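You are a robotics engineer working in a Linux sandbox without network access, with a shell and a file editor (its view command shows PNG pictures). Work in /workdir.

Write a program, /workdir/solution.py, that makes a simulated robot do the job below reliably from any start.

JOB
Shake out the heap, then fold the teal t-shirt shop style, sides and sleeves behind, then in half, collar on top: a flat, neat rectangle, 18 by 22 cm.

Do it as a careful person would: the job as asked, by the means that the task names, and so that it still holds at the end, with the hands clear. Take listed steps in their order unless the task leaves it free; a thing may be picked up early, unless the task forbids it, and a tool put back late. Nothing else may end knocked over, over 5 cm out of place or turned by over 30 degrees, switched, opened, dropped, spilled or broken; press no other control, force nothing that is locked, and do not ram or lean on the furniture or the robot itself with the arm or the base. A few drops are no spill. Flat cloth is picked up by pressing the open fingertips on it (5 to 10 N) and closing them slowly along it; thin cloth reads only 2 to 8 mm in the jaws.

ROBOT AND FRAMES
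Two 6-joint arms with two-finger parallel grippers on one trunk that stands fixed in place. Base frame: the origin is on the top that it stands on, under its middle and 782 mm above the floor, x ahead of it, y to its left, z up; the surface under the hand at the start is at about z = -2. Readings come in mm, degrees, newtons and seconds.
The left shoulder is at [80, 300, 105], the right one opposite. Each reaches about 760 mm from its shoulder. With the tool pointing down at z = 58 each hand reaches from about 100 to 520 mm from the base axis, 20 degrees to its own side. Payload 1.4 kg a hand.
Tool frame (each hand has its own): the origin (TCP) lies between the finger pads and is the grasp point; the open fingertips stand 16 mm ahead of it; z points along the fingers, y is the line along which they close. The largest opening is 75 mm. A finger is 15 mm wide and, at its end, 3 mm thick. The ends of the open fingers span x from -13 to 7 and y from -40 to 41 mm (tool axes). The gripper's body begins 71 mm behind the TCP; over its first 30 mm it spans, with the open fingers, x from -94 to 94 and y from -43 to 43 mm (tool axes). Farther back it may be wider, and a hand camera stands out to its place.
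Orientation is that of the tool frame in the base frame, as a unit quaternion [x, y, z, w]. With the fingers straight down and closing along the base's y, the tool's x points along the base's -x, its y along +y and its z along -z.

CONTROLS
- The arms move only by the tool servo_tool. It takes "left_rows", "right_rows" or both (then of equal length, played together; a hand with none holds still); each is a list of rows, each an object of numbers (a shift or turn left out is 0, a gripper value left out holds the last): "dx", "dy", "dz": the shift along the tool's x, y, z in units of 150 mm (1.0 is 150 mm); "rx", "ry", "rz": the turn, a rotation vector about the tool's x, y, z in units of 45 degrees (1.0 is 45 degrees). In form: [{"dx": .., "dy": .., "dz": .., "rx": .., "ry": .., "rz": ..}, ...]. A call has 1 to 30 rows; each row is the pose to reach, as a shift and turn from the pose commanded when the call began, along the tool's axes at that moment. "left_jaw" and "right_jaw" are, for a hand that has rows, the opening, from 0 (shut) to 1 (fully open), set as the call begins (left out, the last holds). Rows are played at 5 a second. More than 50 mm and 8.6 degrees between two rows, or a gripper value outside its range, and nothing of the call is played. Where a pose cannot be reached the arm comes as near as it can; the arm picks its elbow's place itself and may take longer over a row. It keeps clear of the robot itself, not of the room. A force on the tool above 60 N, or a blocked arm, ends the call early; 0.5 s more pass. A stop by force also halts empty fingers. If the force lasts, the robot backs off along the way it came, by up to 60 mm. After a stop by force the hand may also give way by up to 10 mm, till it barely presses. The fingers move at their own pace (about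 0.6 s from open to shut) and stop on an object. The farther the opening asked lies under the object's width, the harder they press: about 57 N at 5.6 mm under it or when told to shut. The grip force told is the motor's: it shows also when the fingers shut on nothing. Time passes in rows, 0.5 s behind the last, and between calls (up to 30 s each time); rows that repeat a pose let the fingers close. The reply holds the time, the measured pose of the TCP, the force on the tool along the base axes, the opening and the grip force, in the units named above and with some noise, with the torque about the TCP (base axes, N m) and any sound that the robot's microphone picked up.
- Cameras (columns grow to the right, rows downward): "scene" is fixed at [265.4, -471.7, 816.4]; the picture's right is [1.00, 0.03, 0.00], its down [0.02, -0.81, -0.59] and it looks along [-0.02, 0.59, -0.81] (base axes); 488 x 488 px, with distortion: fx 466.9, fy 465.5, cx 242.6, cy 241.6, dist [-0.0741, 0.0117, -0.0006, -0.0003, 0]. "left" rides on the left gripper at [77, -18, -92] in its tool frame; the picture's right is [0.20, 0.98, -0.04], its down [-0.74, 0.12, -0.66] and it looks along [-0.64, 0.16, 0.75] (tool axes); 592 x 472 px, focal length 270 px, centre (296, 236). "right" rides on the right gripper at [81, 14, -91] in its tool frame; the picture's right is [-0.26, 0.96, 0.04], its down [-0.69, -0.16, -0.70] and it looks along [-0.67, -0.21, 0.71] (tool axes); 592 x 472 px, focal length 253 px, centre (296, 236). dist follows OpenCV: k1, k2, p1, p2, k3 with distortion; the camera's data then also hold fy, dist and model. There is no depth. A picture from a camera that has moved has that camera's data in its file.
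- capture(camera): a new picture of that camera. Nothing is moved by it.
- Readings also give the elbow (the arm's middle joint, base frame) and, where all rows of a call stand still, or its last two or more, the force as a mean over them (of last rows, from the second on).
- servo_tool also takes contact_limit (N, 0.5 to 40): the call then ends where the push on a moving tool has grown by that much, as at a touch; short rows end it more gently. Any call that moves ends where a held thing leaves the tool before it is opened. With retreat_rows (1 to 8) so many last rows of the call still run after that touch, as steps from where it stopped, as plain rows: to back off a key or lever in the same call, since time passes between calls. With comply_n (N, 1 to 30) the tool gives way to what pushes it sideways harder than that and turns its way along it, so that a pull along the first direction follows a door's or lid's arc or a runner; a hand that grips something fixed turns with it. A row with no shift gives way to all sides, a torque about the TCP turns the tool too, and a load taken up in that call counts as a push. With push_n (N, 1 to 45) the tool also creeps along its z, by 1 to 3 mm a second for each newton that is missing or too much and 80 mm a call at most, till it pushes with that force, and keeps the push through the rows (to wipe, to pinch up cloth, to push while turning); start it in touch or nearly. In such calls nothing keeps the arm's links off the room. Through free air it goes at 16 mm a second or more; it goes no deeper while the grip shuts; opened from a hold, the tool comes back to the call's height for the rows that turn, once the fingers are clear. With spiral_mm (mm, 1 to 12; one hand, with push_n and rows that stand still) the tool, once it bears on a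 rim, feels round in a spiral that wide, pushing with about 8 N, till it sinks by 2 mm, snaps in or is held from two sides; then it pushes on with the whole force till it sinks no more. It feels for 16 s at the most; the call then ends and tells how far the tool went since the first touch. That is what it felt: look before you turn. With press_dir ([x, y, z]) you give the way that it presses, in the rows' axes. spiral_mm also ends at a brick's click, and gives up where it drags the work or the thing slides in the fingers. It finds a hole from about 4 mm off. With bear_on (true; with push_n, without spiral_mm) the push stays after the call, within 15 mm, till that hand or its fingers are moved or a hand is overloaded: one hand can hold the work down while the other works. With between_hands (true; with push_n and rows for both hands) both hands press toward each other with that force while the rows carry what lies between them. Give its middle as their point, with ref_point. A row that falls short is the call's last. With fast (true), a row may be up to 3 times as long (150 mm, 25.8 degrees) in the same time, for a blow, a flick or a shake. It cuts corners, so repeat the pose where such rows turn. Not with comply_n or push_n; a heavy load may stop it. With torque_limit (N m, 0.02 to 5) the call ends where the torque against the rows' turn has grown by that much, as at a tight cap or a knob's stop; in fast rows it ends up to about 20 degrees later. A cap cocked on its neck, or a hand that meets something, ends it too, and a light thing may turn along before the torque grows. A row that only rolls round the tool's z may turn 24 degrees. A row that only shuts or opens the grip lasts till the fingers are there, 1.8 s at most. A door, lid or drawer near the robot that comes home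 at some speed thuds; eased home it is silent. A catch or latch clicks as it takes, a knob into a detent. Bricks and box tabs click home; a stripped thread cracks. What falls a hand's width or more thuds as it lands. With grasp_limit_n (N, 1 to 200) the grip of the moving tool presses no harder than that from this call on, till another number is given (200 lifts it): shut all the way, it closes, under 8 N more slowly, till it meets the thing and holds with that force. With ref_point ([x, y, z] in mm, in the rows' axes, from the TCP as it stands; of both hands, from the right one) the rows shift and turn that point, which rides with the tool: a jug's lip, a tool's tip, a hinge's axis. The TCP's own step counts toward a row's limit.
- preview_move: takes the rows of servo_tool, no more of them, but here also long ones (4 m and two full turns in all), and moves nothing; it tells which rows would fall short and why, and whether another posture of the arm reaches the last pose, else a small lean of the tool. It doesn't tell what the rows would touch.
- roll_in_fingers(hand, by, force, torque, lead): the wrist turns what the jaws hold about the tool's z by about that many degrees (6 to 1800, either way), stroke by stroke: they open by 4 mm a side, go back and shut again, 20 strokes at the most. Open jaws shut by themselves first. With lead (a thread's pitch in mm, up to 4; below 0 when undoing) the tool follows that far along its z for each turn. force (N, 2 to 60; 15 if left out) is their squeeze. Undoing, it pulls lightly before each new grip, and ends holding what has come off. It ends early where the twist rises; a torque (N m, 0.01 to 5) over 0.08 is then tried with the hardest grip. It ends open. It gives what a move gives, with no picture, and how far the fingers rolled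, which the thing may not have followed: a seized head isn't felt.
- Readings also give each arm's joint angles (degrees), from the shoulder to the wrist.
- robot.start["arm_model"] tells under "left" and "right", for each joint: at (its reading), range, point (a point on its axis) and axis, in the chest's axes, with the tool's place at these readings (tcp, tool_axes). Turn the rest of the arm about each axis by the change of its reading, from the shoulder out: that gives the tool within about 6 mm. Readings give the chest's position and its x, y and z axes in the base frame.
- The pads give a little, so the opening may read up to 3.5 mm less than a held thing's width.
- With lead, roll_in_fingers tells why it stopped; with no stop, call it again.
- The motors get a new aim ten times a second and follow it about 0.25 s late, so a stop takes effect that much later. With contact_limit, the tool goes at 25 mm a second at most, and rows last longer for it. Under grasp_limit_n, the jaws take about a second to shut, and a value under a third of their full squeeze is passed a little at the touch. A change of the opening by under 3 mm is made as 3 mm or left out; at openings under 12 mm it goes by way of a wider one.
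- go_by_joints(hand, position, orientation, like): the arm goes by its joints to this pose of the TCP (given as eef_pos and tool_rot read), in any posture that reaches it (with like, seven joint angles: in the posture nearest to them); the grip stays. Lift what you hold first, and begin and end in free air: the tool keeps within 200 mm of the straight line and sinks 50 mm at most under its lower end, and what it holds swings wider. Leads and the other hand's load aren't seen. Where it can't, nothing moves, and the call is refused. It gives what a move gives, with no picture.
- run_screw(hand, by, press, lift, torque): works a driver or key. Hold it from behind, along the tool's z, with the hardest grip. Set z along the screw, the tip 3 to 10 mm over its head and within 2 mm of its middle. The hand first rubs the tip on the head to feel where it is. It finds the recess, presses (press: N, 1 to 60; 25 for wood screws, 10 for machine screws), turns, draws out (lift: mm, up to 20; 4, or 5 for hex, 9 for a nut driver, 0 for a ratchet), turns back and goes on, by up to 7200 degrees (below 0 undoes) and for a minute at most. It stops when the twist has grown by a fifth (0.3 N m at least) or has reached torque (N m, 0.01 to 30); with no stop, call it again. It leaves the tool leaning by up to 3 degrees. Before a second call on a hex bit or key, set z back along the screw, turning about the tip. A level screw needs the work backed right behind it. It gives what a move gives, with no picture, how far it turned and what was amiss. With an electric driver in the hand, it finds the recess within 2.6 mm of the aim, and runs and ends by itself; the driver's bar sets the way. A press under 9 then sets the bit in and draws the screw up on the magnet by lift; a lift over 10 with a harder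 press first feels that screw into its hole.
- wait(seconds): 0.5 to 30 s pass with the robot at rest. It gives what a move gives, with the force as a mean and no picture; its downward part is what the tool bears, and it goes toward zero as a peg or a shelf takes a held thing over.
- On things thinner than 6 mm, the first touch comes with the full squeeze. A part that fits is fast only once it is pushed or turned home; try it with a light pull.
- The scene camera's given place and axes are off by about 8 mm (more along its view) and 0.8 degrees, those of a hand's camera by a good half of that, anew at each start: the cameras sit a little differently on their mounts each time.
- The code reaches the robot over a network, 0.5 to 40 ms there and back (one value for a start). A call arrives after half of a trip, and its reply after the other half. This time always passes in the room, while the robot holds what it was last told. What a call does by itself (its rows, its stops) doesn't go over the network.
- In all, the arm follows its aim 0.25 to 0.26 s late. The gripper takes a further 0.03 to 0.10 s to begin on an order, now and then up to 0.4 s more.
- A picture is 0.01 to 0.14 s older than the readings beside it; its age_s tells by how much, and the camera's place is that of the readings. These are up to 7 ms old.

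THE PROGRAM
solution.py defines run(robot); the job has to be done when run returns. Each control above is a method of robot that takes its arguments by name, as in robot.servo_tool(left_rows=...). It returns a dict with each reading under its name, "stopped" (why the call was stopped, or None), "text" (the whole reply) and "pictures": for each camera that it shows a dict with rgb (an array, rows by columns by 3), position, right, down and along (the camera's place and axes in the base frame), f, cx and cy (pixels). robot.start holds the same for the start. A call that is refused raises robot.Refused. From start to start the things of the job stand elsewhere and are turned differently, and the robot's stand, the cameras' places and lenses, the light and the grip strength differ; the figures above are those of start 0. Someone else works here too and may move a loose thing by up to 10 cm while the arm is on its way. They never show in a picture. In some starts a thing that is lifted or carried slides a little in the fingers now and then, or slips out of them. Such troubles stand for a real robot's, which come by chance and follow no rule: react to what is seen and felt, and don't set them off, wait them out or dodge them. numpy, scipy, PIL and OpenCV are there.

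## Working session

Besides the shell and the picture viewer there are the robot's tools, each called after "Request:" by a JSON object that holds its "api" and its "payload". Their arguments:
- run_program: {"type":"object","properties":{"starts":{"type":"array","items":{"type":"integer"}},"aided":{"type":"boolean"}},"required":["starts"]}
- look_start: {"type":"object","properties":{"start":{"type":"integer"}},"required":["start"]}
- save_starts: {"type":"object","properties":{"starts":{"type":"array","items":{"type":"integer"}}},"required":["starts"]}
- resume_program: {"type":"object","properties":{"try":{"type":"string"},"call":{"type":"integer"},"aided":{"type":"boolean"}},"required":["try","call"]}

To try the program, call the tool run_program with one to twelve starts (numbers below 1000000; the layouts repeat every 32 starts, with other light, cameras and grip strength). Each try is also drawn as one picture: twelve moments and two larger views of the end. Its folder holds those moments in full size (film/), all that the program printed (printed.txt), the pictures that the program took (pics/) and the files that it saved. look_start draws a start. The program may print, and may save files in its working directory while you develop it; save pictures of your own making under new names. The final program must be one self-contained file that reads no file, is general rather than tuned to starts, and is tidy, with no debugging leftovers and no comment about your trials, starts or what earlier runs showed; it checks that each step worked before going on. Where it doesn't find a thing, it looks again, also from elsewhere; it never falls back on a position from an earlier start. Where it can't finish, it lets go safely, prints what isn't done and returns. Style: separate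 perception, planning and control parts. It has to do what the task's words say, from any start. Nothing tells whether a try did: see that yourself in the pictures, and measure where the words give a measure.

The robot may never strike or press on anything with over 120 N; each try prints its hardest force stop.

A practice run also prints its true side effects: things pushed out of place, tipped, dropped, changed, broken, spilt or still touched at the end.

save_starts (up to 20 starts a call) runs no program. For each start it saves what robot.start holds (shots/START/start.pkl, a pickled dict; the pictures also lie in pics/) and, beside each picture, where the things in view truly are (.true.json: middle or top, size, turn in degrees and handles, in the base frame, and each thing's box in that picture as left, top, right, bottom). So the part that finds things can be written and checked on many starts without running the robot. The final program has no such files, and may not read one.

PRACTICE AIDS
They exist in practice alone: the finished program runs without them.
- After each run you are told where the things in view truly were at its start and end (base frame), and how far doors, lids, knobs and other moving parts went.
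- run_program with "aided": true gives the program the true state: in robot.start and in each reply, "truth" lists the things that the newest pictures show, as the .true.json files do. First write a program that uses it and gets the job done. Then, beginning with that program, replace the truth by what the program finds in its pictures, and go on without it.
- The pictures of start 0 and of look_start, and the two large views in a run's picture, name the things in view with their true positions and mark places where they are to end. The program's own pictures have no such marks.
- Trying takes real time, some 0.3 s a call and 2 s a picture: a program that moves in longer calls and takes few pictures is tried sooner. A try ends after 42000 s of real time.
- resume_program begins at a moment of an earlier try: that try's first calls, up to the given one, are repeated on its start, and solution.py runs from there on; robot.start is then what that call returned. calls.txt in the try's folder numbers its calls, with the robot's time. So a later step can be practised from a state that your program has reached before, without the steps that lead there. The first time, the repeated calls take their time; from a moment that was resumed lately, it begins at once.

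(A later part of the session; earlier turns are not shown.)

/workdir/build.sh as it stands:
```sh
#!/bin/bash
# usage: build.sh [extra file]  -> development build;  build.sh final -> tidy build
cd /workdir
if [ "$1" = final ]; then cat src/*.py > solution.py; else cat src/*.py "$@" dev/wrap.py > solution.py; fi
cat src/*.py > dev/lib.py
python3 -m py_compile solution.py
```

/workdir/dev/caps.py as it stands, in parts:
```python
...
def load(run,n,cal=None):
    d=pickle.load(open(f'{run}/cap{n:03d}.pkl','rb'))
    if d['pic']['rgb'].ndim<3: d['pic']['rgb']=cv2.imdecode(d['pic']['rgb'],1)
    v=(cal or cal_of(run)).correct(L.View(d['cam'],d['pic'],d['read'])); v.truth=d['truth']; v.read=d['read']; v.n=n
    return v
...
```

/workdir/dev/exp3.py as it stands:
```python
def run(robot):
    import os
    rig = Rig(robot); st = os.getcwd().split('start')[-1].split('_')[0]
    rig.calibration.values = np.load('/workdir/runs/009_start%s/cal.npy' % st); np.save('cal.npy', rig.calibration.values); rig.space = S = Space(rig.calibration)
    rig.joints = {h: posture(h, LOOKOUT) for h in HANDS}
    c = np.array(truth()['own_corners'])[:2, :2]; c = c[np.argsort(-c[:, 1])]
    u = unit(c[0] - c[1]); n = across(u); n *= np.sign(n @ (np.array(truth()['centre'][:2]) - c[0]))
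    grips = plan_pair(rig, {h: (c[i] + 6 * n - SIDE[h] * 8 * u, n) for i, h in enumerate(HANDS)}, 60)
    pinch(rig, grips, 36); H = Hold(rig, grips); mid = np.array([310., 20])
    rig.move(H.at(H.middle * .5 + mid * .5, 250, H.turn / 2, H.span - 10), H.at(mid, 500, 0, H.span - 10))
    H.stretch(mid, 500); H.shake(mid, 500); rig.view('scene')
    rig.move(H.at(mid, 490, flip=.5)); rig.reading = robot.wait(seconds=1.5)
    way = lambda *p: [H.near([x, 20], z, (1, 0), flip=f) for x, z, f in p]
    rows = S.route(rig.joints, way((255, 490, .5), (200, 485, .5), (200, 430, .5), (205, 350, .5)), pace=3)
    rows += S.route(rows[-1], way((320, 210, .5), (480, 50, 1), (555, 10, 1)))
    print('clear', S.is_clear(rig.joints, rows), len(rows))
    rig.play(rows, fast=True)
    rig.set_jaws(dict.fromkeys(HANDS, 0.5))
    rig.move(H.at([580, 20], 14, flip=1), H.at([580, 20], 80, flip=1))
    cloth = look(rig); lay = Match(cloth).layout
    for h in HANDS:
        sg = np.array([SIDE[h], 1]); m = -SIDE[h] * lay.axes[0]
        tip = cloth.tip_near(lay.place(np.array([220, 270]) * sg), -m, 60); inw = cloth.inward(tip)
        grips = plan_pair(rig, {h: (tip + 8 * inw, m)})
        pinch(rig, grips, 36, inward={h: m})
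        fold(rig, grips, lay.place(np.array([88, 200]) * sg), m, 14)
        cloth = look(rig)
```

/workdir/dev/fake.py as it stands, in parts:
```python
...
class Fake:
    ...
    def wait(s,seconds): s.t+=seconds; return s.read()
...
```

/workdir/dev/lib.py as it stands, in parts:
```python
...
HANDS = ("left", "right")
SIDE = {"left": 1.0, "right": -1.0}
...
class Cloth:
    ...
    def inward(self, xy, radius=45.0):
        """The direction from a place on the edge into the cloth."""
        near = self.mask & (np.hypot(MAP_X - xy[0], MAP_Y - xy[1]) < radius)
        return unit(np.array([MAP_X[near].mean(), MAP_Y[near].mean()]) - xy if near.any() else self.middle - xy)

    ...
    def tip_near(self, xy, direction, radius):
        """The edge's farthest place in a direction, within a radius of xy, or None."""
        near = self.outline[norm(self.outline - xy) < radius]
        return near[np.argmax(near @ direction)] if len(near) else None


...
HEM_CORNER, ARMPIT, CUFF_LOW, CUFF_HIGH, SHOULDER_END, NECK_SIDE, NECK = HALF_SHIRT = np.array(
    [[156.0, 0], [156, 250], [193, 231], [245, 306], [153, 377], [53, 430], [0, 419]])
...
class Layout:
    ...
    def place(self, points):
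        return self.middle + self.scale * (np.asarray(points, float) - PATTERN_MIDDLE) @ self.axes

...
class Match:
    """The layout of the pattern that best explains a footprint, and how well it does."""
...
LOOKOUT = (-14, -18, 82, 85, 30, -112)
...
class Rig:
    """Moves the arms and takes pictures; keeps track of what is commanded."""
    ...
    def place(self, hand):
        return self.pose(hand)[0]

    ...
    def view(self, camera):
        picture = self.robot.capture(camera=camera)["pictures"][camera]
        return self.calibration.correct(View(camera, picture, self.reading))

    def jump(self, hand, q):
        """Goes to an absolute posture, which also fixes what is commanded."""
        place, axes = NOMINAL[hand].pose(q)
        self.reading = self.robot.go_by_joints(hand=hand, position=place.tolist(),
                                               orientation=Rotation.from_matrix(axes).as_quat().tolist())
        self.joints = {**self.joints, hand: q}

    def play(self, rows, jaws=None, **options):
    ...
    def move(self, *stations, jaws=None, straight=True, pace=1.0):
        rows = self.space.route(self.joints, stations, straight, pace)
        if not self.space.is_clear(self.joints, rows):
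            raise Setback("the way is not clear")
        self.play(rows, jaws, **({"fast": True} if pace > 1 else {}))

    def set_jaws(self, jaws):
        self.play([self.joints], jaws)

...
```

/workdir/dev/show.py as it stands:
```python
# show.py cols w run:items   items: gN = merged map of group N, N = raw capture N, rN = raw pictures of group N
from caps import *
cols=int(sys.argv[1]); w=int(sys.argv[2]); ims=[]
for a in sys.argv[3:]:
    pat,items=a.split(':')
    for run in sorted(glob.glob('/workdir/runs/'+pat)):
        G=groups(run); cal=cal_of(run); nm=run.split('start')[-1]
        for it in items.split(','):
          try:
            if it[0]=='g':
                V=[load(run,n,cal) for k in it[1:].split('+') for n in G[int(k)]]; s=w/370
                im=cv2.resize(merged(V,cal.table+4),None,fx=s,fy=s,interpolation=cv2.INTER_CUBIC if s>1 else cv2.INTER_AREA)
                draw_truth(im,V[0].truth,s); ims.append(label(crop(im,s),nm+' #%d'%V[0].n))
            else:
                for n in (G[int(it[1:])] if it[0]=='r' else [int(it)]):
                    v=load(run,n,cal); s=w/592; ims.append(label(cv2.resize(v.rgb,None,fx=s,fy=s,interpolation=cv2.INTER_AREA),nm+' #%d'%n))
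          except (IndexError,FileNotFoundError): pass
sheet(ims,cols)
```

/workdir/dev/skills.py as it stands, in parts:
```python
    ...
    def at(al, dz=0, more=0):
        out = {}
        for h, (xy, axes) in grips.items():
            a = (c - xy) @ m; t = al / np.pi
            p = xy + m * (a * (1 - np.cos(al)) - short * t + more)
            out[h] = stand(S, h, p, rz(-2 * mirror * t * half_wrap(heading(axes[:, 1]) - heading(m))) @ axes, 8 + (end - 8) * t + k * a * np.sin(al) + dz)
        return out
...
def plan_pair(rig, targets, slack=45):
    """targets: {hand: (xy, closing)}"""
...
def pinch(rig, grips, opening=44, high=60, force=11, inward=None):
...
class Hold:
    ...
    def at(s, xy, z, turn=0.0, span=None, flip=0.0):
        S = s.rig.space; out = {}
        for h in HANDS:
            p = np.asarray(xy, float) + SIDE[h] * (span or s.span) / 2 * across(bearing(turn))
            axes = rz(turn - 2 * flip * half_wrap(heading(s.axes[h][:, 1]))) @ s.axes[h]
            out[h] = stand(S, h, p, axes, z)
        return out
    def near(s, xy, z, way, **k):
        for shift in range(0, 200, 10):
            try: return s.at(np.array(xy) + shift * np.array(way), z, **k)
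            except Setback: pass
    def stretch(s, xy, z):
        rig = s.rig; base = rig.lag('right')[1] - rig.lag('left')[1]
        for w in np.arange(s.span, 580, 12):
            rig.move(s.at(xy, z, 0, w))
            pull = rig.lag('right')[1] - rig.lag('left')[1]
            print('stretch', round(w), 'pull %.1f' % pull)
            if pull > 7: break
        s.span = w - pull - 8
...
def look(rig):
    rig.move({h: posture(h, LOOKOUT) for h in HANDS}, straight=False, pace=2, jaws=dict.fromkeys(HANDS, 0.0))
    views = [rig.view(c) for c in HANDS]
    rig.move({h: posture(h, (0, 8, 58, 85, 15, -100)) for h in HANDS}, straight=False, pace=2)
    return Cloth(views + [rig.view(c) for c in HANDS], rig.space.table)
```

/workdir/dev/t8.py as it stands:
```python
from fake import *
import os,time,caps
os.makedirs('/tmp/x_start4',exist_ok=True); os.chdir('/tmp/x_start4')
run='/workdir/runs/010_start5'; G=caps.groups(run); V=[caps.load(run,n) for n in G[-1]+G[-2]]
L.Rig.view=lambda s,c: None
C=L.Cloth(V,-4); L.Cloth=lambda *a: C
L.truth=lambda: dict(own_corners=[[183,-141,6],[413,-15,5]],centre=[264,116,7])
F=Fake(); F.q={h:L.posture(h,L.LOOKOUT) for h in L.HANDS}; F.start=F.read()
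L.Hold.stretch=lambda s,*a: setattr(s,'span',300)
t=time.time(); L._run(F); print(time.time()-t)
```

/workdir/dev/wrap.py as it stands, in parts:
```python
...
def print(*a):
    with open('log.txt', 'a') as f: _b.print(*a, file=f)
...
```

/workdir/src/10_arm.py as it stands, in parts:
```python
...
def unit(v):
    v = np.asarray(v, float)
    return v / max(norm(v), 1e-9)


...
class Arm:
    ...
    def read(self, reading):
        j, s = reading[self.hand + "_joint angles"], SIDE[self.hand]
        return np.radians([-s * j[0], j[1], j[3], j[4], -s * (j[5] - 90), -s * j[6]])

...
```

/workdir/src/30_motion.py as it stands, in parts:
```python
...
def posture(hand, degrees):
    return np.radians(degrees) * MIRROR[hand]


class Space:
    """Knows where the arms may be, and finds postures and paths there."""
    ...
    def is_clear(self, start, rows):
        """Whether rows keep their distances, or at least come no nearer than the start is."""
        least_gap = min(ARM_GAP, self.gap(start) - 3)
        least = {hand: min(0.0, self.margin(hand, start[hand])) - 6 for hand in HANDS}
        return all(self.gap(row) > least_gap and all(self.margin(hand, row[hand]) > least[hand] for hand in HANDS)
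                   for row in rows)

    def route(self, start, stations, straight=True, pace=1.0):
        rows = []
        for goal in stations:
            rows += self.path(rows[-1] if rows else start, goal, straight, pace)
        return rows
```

View /workdir/view/m.jpg

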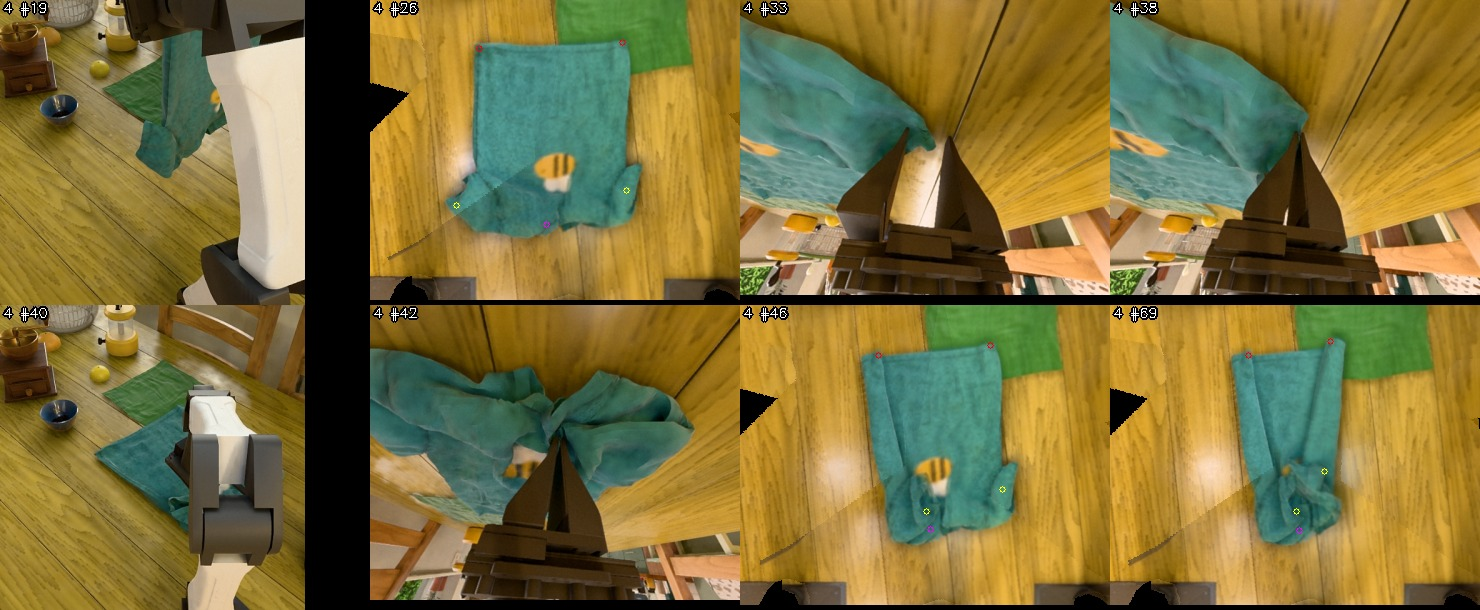

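```bash
cd /workdir && cat > dev/chain.py <<'E'
import mujoco, numpy as np, cv2
def model(Ln=.42,n=21,c=.035,curl=0,drag=.6,mu=.4):
    l=Ln/n; rho=.1; m=rho*l; k=rho*9.81*c**3/l
    b=''.join(f'<body pos="0 0 {-l if i else 0}"><joint axis="0 1 0" stiffness="{k if i else k*.1}" damping="{k*.02}" springref="{-np.degrees(curl)/6 if i>=n-6 else 0}" armature="1e-7"/><geom type="capsule" fromto="0 0 0 0 0 {-l}" size=".003" mass="{m}" friction="{mu}"/>' for i in range(n))+'</body>'*n
    return mujoco.MjModel.from_xml_string(f'''<mujoco><option timestep=".001" integrator="implicitfast"/><worldbody><geom type="plane" size="2 2 1" friction="{mu}"/><geom type="box" size=".015 1 1" friction="{mu}"/><geom type="box" size=".045 1 .05" friction="{mu}"/>
    <body gravcomp="1"><joint name="x" type="slide" axis="1 0 0"/><joint name="z" type="slide" axis="0 0 1"/><inertial pos="0 0 0" mass="10" diaginertia="1 1 1"/>{b}</body></worldbody>
    <actuator><position joint="x" kp="4000" kv="400"/><position joint="z" kp="4000" kv="400"/></actuator></mujoco>''')
def sim(rows,drag=.6,**k):
    M=model(**k); d=mujoco.MjData(M); rows=np.array(rows)/1e3; d.qpos[:2]=d.ctrl[:]=rows[0]; out=[]; l=k.get('Ln',.42)/21
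    ts=np.arange(len(rows))*.2; prev=None
    for i in range(-1500,int(ts[-1]*1000)+600):
        t=i/1000; d.ctrl[:]=[np.interp(t,ts,rows[:,0]),np.interp(t,ts,rows[:,1])]
        if i<0: d.qvel*=.99
        if i%5==0:
            p=d.xipos[2:].copy()
            if prev is not None and i>0:
                nrm=d.xmat[2:].reshape(-1,3,3)[:,:,0]; vn=np.sum((p-prev)/.005*nrm,1); d.xfrc_applied[2:,:3]=-(drag*.3*l*vn*abs(vn))[:,None]*nrm
            prev=p
        mujoco.mj_step(M,d)
        if i>=0 and i%100==0: out.append(d.xipos[1:,[0,2]]*1e3)
    return out
def draw(out,s=.42):
    im=np.full((int(580*s),int(800*s),3),255,np.uint8)
    for x in range(0,800,100): cv2.line(im,(int(x*s),0),(int(x*s),999),(230,230,230))
    for i,p in enumerate(out):
        f=i/len(out); cv2.polylines(im,[np.c_[p[:,0]*s,(565-p[:,1])*s].astype(np.int32)],False,(int(255*(1-f)),int(200*np.sin(np.pi*f)),int(255*f)),1,cv2.LINE_AA)
    cv2.putText(im,'tip %.0f len %.0f'%(out[-1][-1,0],abs(out[-1][-1,0]-out[-1][0,0])),(150,12),0,.4,(0,0,0)); return im
def line(a,b,n): return list(np.linspace(a,b,n+1)[1:])
E
cat > dev/t9.py <<'E'
from chain import *
old=[(310,490),(255,490),(200,485),(200,430),(205,350)]+line((205,350),(320,210),4)+line((320,210),(480,50),5)+line((480,50),(555,10),2)
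A=[(420,500),(330,500),(240,495),(240,480),(240,440),(270,340),(340,230),(420,130),(490,55),(530,20),(555,10)]
B=[(330,500),(390,500),(450,500),(450,500),(350,500),(250,490),(250,470),(265,400),(320,280),(400,170),(470,80),(520,30),(555,10)]
C=[(460,500),(345,500),(230,490),(230,470),(250,400),(310,290),(390,180),(460,90),(515,30),(555,10)]
cv2.imwrite('view/m.jpg',np.vstack([np.hstack([draw(sim(r,**k)) for k in (dict(curl=1.,drag=.2),dict(curl=1.,drag=.8),dict(curl=2.,drag=.5),dict(curl=-1,drag=.2))]) for r in (old,A,B,C)]))
E
time python3 dev/t9.py
```

```text
real	0m3.143s
user	0m3.176s
sys	0m0.041s
```

View /workdir/view/m.jpg

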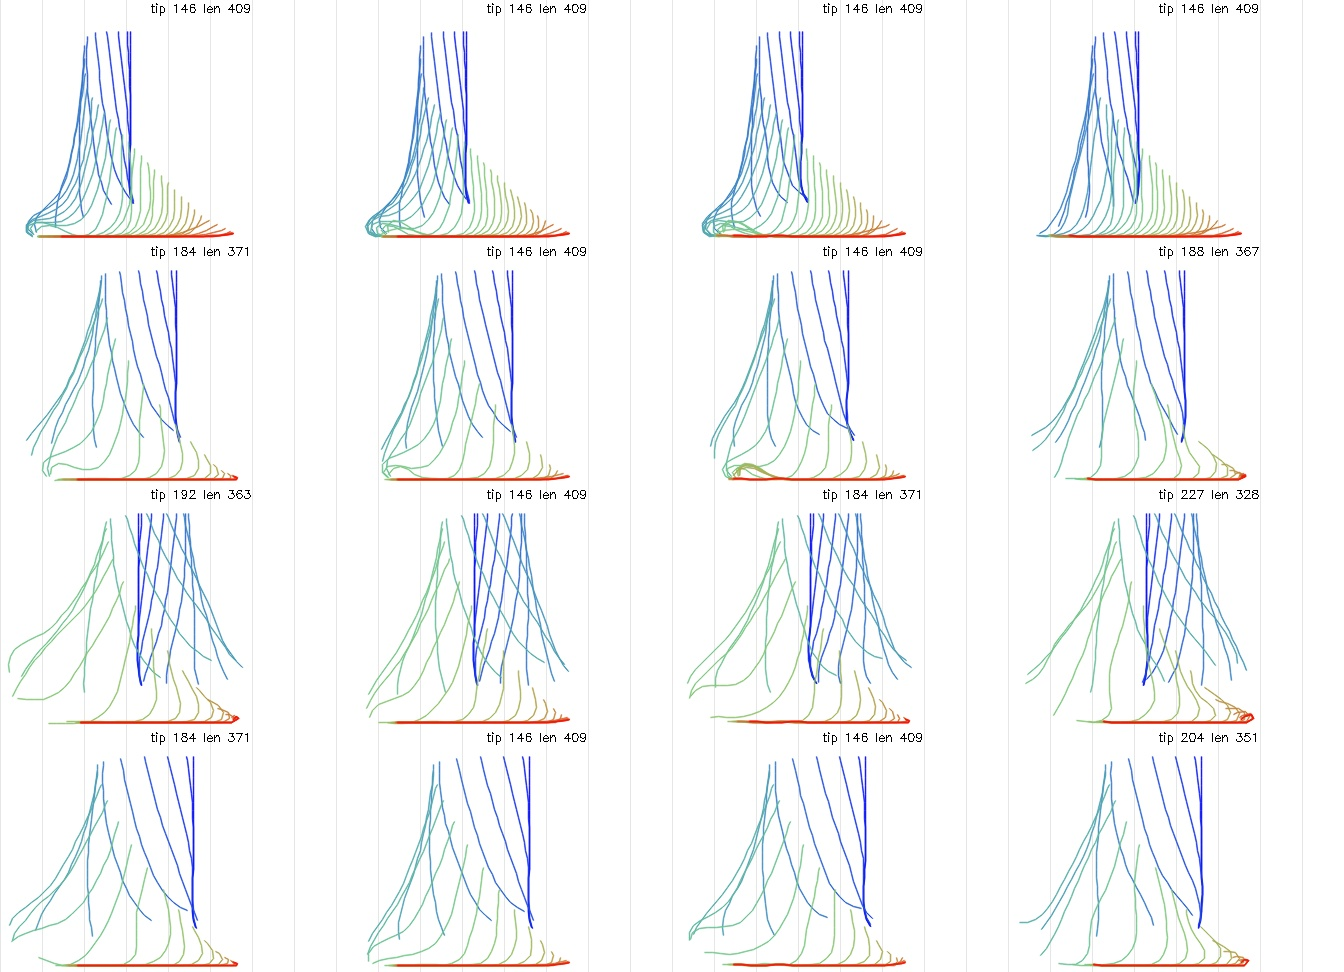

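```bash
cd /workdir && cat > dev/t9.py <<'E'
from chain import *
def tail(r): return r+line(r[-1],(480,50),5)+line((480,50),(555,10),2)
A=tail([(460,500),(345,500),(230,490),(230,440),(240,310),(280,210)])
B=tail([(480,490),(365,490),(250,490),(250,410),(255,280),(290,200)])
C=tail([(500,480),(380,480),(260,480),(220,440),(225,300),(270,200)])
D=tail([(520,480),(390,480),(260,480),(260,420),(270,280),(310,170)])
cv2.imwrite('view/m.jpg',np.vstack([np.hstack([draw(sim(r,**k),.36) for k in (dict(curl=1.,drag=.15),dict(curl=1.,drag=1.2),dict(curl=2.,drag=.5,c=.045),dict(curl=-1,drag=.2,c=.025))]) for r in (A,B,C,D)]))
E
python3 dev/t9.py
```

```text
(no output)
```

View /workdir/view/m.jpg

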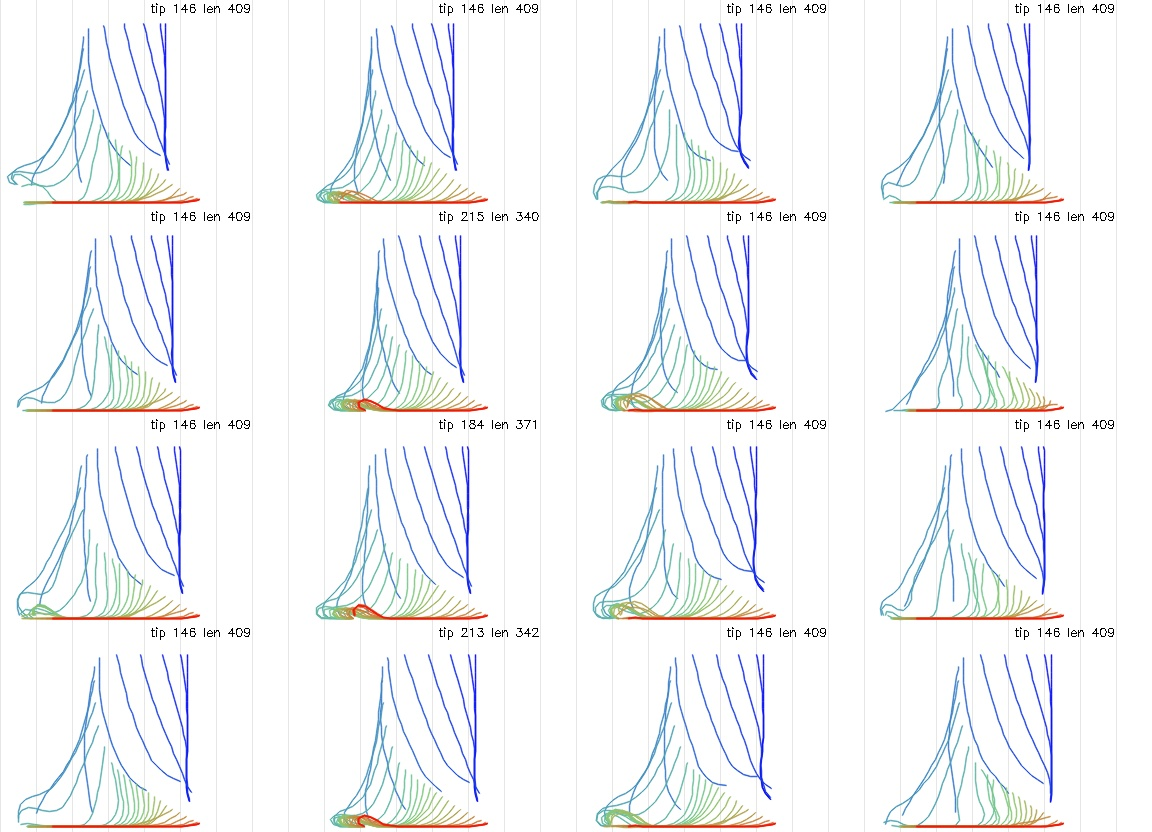

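```bash
cd /workdir && python3 - <<'E'
s=open('dev/exp3.py').read()
i=s.index("    rig.move(H.at(mid, 490"); j=s.index("    for h in HANDS:\n        sg")
s=s[:i]+'''    rig.move(H.at([460, 20], 500, flip=.5)); rig.reading = robot.wait(seconds=2)
    way = lambda *p: [H.near([x, 20], z, (1, 0), flip=f) for x, z, f in p]
    rows = S.route(rig.joints, way((345, 500, .5), (230, 490, .5), (230, 470, .5), (245, 390, .5), (285, 275, .5), (340, 190, .5)), pace=3)
    print('fling rows', len(rows))
    rows += S.route(rows[-1], way((480, 50, 1), (555, 10, 1)))
    print('clear', S.is_clear(rig.joints, rows), len(rows))
    rig.play(rows, fast=True)
    rig.set_jaws(dict.fromkeys(HANDS, 0.5))
    rig.move(H.at([570, 20], 20, flip=1), H.at([570, 20], 80, flip=1))
    cloth = look(rig); M = Match(cloth); lay = M.layout; print('cover', M.cover)
    if M.cover < .93: return
'''+s[j:]
open('dev/exp3.py','w').write(s)
E
./build.sh dev/skills.py dev/exp3.py; python3 dev/t8.py 2>&1 | grep -A3 "fling\|Error"
```

```text
fling rows 6
clear True 13
  t20.3 13 (array([554., 168.,  22.]), array([ -11.,   60.,   37.,   83.,   -3., -105.])) (array([ 555., -135.,   23.]), array([ 22.,  66.,  25.,  82.,  -3., -70.]))
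  t21.0 1 (array([554., 168.,  22.]), array([ -11.,   60.,   37.,   83.,   -3., -105.])) (array([ 555., -135.,   23.]), array([ 22.,  66.,  25.,  82.,  -3., -70.]))
```

Request:
{"api": "resume_program", "payload": {"try": "009_start4", "call": 52, "aided": true}}

```text
start 4: the program ran to its end; ended at 106 s after 30 calls; force stops 0; side effects: none; picture: runs/014_start4/film.png
truly, at the start (base frame, mm): teal t-shirt middle [359.0, 353.0, 28.0], its own corners (two of the hem, then the upper outer ends) [[377.0, 428.0, -1.0], [373.0, 396.0, 11.0], [285.0, 428.0, -1.0], [441.0, 324.0, -1.0]], the middle of its top edge [259.0, 316.0, 2.0], 19% lying open; green napkin middle [644.0, -104.0, -2.0], its own corners [[793.0, -224.0, -2.0], [767.0, 35.0, -1.0], [505.0, 13.0, -2.0], [531.0, -246.0, -1.0]], 100% lying open; bean bowl middle [722.0, 194.0, 23.0], turned 152.0 degrees
truly, at the end (base frame, mm): teal t-shirt middle [344.0, 39.0, 4.0], its own corners (two of the hem, then the upper outer ends) [[574.0, -112.0, 4.0], [563.0, 182.0, 7.0], [212.0, 231.0, 5.0], [268.0, -131.0, -1.0]], the middle of its top edge [168.0, 55.0, -1.0], 86% lying open; green napkin middle [644.0, -104.0, -2.0], its own corners [[793.0, -224.0, -2.0], [767.0, 35.0, -1.0], [505.0, 13.0, -2.0], [531.0, -246.0, -1.0]], 100% lying open; bean bowl middle [722.0, 194.0, 23.0], turned 152.0 degrees
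truly, parts that move: coffee mill drawer slides from 0 (shut) to 75 (open) mm: 0 at the start, 0 to 0 on the way, 0 at the end; lantern crank turns from 0 (shut) to 360 (open) degrees: 0 at the start, 0 to 0 on the way, 0 at the end; coffee mill crank turns from 0 (shut) to 360 (open) degrees: -0 at the start, -0 to -0 on the way, -0 at the end; lantern switch turns from 0 (shut) to 60 (open) degrees: 0 at the start, 0 to 0 on the way, 0 at the end
```

```bash
cd /workdir; python3 dev/show.py 4 370 '014*:r2,g3+4,g9+10,g-1+-2'; grep -v stretch runs/014_start4/log.txt | cut -c1-170 | sed -n 17,28p
```

```text
  #20 t94.1 w104 l[448 174 492] F[-1 -1 -4] w2.9 r[448 -144 498] F[-2 -0 -4] w2.2 | [448 -132 498][453 181 495][510 208 159][533 -132 165][542 59 92] 0.20 504
  #21 t96.6 w114 l[448 175 492] F[-1 0 -3] w2.9 r[448 -144 499] F[-2 2 -3] w2.2 | [448 -132 498][454 181 496][467 206 153][505 -120 158][489 60 84] 0.13 504
fling rows 6
clear True 13
  #22 t99.8 w131 l[551 171 24] F[-6 0 -0] w2.9 r[558 -136 27] F[-3 0 0] w2.2 | [559 -130 19][551 180 13][212 230 5][265 -131 -1][168 55 -1] 0.85 38
  #23 t101.2 w139 l[550 170 25] F[-3 2 -0] w37.8 r[558 -137 27] F[-1 -1 0] w37.1 | [574 -112 4][563 182 7][212 231 5][268 -131 -1][168 55 -1] 0.86 37
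  #24 t102.4 w142 l[567 176 87] F[0 0 -2] w37.8 r[566 -142 92] F[5 3 1] w37.1 | [574 -112 4][563 182 7][212 231 5][268 -131 -1][168 55 -1] 0.86 37
  #25 t105.3 w143 l[273 126 358] F[1 0 1] w0.0 r[273 -124 356] F[1 1 2] w0.0 | [574 -112 4][563 182 7][212 231 5][268 -131 -1][168 55 -1] 0.86 37
  #28 t106.4 w145 l[431 215 328] F[-2 0 -1] w0.0 r[429 -214 332] F[-2 1 -3] w0.0 | [574 -112 4][563 182 7][212 231 5][268 -131 -1][168 55 -1] 0.86 37
cover 0.9141425908667288
```

View /workdir/view/m.jpg

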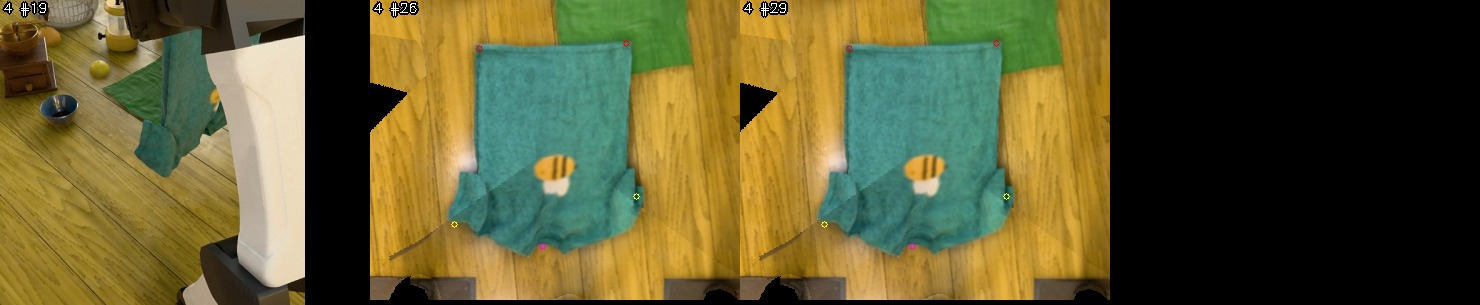

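```bash
cd /workdir && cat > dev/res.py <<'E'
def resumed(robot, src):
    import os
    rig = Rig(robot); st = os.getcwd().split('start')[-1].split('_')[0]
    rig.calibration.values = np.load('/workdir/runs/%s_start%s/cal.npy' % (src, st)); np.save('cal.npy', rig.calibration.values); rig.space = Space(rig.calibration)
    for h in HANDS: rig.jump(h, posture(h, LOOKOUT))
    return rig
E
cat > dev/exp4.py <<'E'
def run(robot):
    rig = resumed(robot, '009'); S = rig.space
    cloth = look(rig); lay = Match(cloth).layout; T = {}
    for h in HANDS:
        sg = np.array([SIDE[h], 1]); out = unit(np.array([1, .5]) * sg @ lay.axes)
        tip = cloth.tip_near(lay.place(CUFF_HIGH * sg), out, 110); inw = cloth.inward(tip); T[h] = (tip + 10 * inw, lay.axes[0])
    grips = plan_pair(rig, T); pinch(rig, grips, 40); H = Hold(rig, grips)
    mid = lay.place([0, 305])
    rig.move(H.at(mid, 60)); H.stretch(mid, 60)
    for h in HANDS: rig.view(h)
    rig.move(H.at(mid - [10, 0], 25), H.at(mid - [25, 0], 6))
    rig.set_jaws(dict.fromkeys(HANDS, 0.4))
    rig.move(H.at(mid - [25, 0], 70, 0, H.span + 30))
    look(rig)
E
./build.sh dev/skills.py dev/res.py dev/exp4.py; python3 dev/t8.py 2>&1 | tail -2
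```

```text
  t14.5 2 (array([431., 215., 329.]), array([   0.,    8.,   58.,   85.,   15., -100.])) (array([ 431., -215.,  329.]), array([ -0.,   8.,  58.,  85., -15., 100.]))
0.11354565620422363
```

Request:
{"api": "resume_program", "payload": {"try": "014_start4", "call": 77, "aided": true}}

```text
start 4: the program ran to its end; ended at 126 s after 35 calls; force stops 0; side effects: none; picture: runs/015_start4/film.png
truly, at the start (base frame, mm): teal t-shirt middle [359.0, 353.0, 28.0], its own corners (two of the hem, then the upper outer ends) [[377.0, 428.0, -1.0], [373.0, 396.0, 11.0], [285.0, 428.0, -1.0], [441.0, 324.0, -1.0]], the middle of its top edge [259.0, 316.0, 2.0], 19% lying open; green napkin middle [644.0, -104.0, -2.0], its own corners [[793.0, -224.0, -2.0], [767.0, 35.0, -1.0], [505.0, 13.0, -2.0], [531.0, -246.0, -1.0]], 100% lying open; bean bowl middle [722.0, 194.0, 23.0], turned 152.0 degrees
truly, at the end (base frame, mm): teal t-shirt middle [348.0, 13.0, 4.0], its own corners (two of the hem, then the upper outer ends) [[582.0, -111.0, 2.0], [542.0, 175.0, 6.0], [227.0, 242.0, 6.0], [280.0, -193.0, 0.0]], the middle of its top edge [192.0, 8.0, -1.0], 83% lying open; green napkin middle [644.0, -104.0, -2.0], its own corners [[793.0, -224.0, -2.0], [767.0, 35.0, -1.0], [505.0, 13.0, -2.0], [531.0, -246.0, -1.0]], 100% lying open; bean bowl middle [722.0, 194.0, 23.0], turned 152.0 degrees
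truly, parts that move: coffee mill drawer slides from 0 (shut) to 75 (open) mm: 0 at the start, 0 to 0 on the way, 0 at the end; lantern crank turns from 0 (shut) to 360 (open) degrees: 0 at the start, 0 to 0 on the way, 0 at the end; coffee mill crank turns from 0 (shut) to 360 (open) degrees: -0 at the start, -0 to -0 on the way, -0 at the end; lantern switch turns from 0 (shut) to 60 (open) degrees: 0 at the start, 0 to 0 on the way, 0 at the end
```

```bash
cd /workdir; tail -7 runs/014_start4/calls.txt; python3 dev/show.py 4 370 '015*:r2,r4,g-1+-2'; cat runs/015_start4/log.txt | cut -c1-170 | tail -22
```

```text
76 102.4 s servo_tool
77 105.3 s servo_tool
78 105.3 s capture
79 105.4 s capture
80 106.4 s servo_tool
81 106.4 s capture
82 106.5 s capture
  #14 t113.7 w167 l[225 232 21] F[-0 0 -1] w2.5 r[232 -125 23] F[-1 -0 -2] w2.9 | [574 -112 4][561 181 7][208 231 8][267 -140 0][168 47 0] 0.87 28
width [2.5, 2.9]
  #17 t114.8 w176 l[265 220 71] F[-0 1 -1] w2.5 r[268 -142 73] F[-2 -1 -2] w2.9 | [584 -107 3][555 181 7][248 219 59][294 -160 45][181 10 0] 0.83 74
  #18 t115.5 w182 l[265 220 71] F[-2 0 -0] w2.5 r[268 -142 74] F[-2 -1 -0] w2.9 | [584 -107 3][555 181 7][248 219 59][294 -160 45][182 9 0] 0.83 74
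stretch 359 pull 0.6
  #19 t116.3 w187 l[266 225 71] F[0 -0 -1] w2.5 r[268 -147 73] F[2 1 -0] w2.9 | [585 -107 1][554 180 7][248 224 59][294 -164 44][187 9 0] 0.83 74
stretch 371 pull 2.3
  #20 t117.0 w192 l[266 231 72] F[2 -1 1] w2.5 r[267 -153 73] F[1 3 -1] w2.9 | [585 -107 1][551 180 7][249 230 59][293 -170 44][194 8 0] 0.82 74
stretch 383 pull 2.0
  #21 t117.8 w198 l[268 237 72] F[0 -2 -1] w2.5 r[267 -160 73] F[1 2 1] w2.9 | [585 -107 1][549 179 7][250 236 60][292 -176 44][203 8 0] 0.81 75
stretch 395 pull 1.6
  #22 t118.5 w204 l[268 242 72] F[1 -1 0] w2.5 r[267 -165 73] F[1 3 1] w2.9 | [585 -107 1][546 179 7][250 242 60][292 -182 44][212 7 0] 0.79 75
stretch 407 pull 2.4
  #23 t119.2 w209 l[267 246 72] F[-0 -1 -1] w2.5 r[267 -170 73] F[1 2 0] w2.9 | [585 -107 1][544 178 7][250 246 60][292 -187 44][218 6 0] 0.79 75
stretch 419 pull 4.7
  #24 t120.0 w214 l[268 251 73] F[0 -2 1] w2.5 r[268 -175 73] F[1 3 -0] w2.9 | [585 -107 1][544 178 7][251 250 60][293 -191 44][222 6 0] 0.78 75
stretch 431 pull 7.6
  #27 t121.0 w224 l[241 244 20] F[2 -1 0] w2.5 r[244 -168 19] F[2 2 3] w2.9 | [581 -111 2][543 176 7][224 245 8][275 -189 -1][195 9 -1] 0.83 26
  #28 t122.0 w232 l[241 245 20] F[0 -0 1] w29.5 r[244 -170 19] F[0 0 1] w29.9 | [582 -111 2][542 175 6][227 242 6][279 -192 0][192 8 -1] 0.83 29
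  #29 t122.9 w237 l[240 262 82] F[-1 -1 -2] w29.5 r[243 -186 82] F[0 0 -1] w29.9 | [582 -111 2][542 175 6][227 242 6][280 -193 0][192 8 -1] 0.83 29
  #30 t124.9 w238 l[272 127 357] F[-0 0 -2] w0.0 r[276 -125 354] F[-1 0 -2] w0.0 | [582 -111 2][542 175 6][227 242 6][280 -193 0][192 8 -1] 0.83 29
  #33 t125.9 w240 l[424 213 330] F[-1 0 -2] w0.0 r[434 -214 330] F[-2 1 -2] w0.0 | [582 -111 2][542 175 6][227 242 6][280 -193 0][192 8 -1] 0.83 29
```

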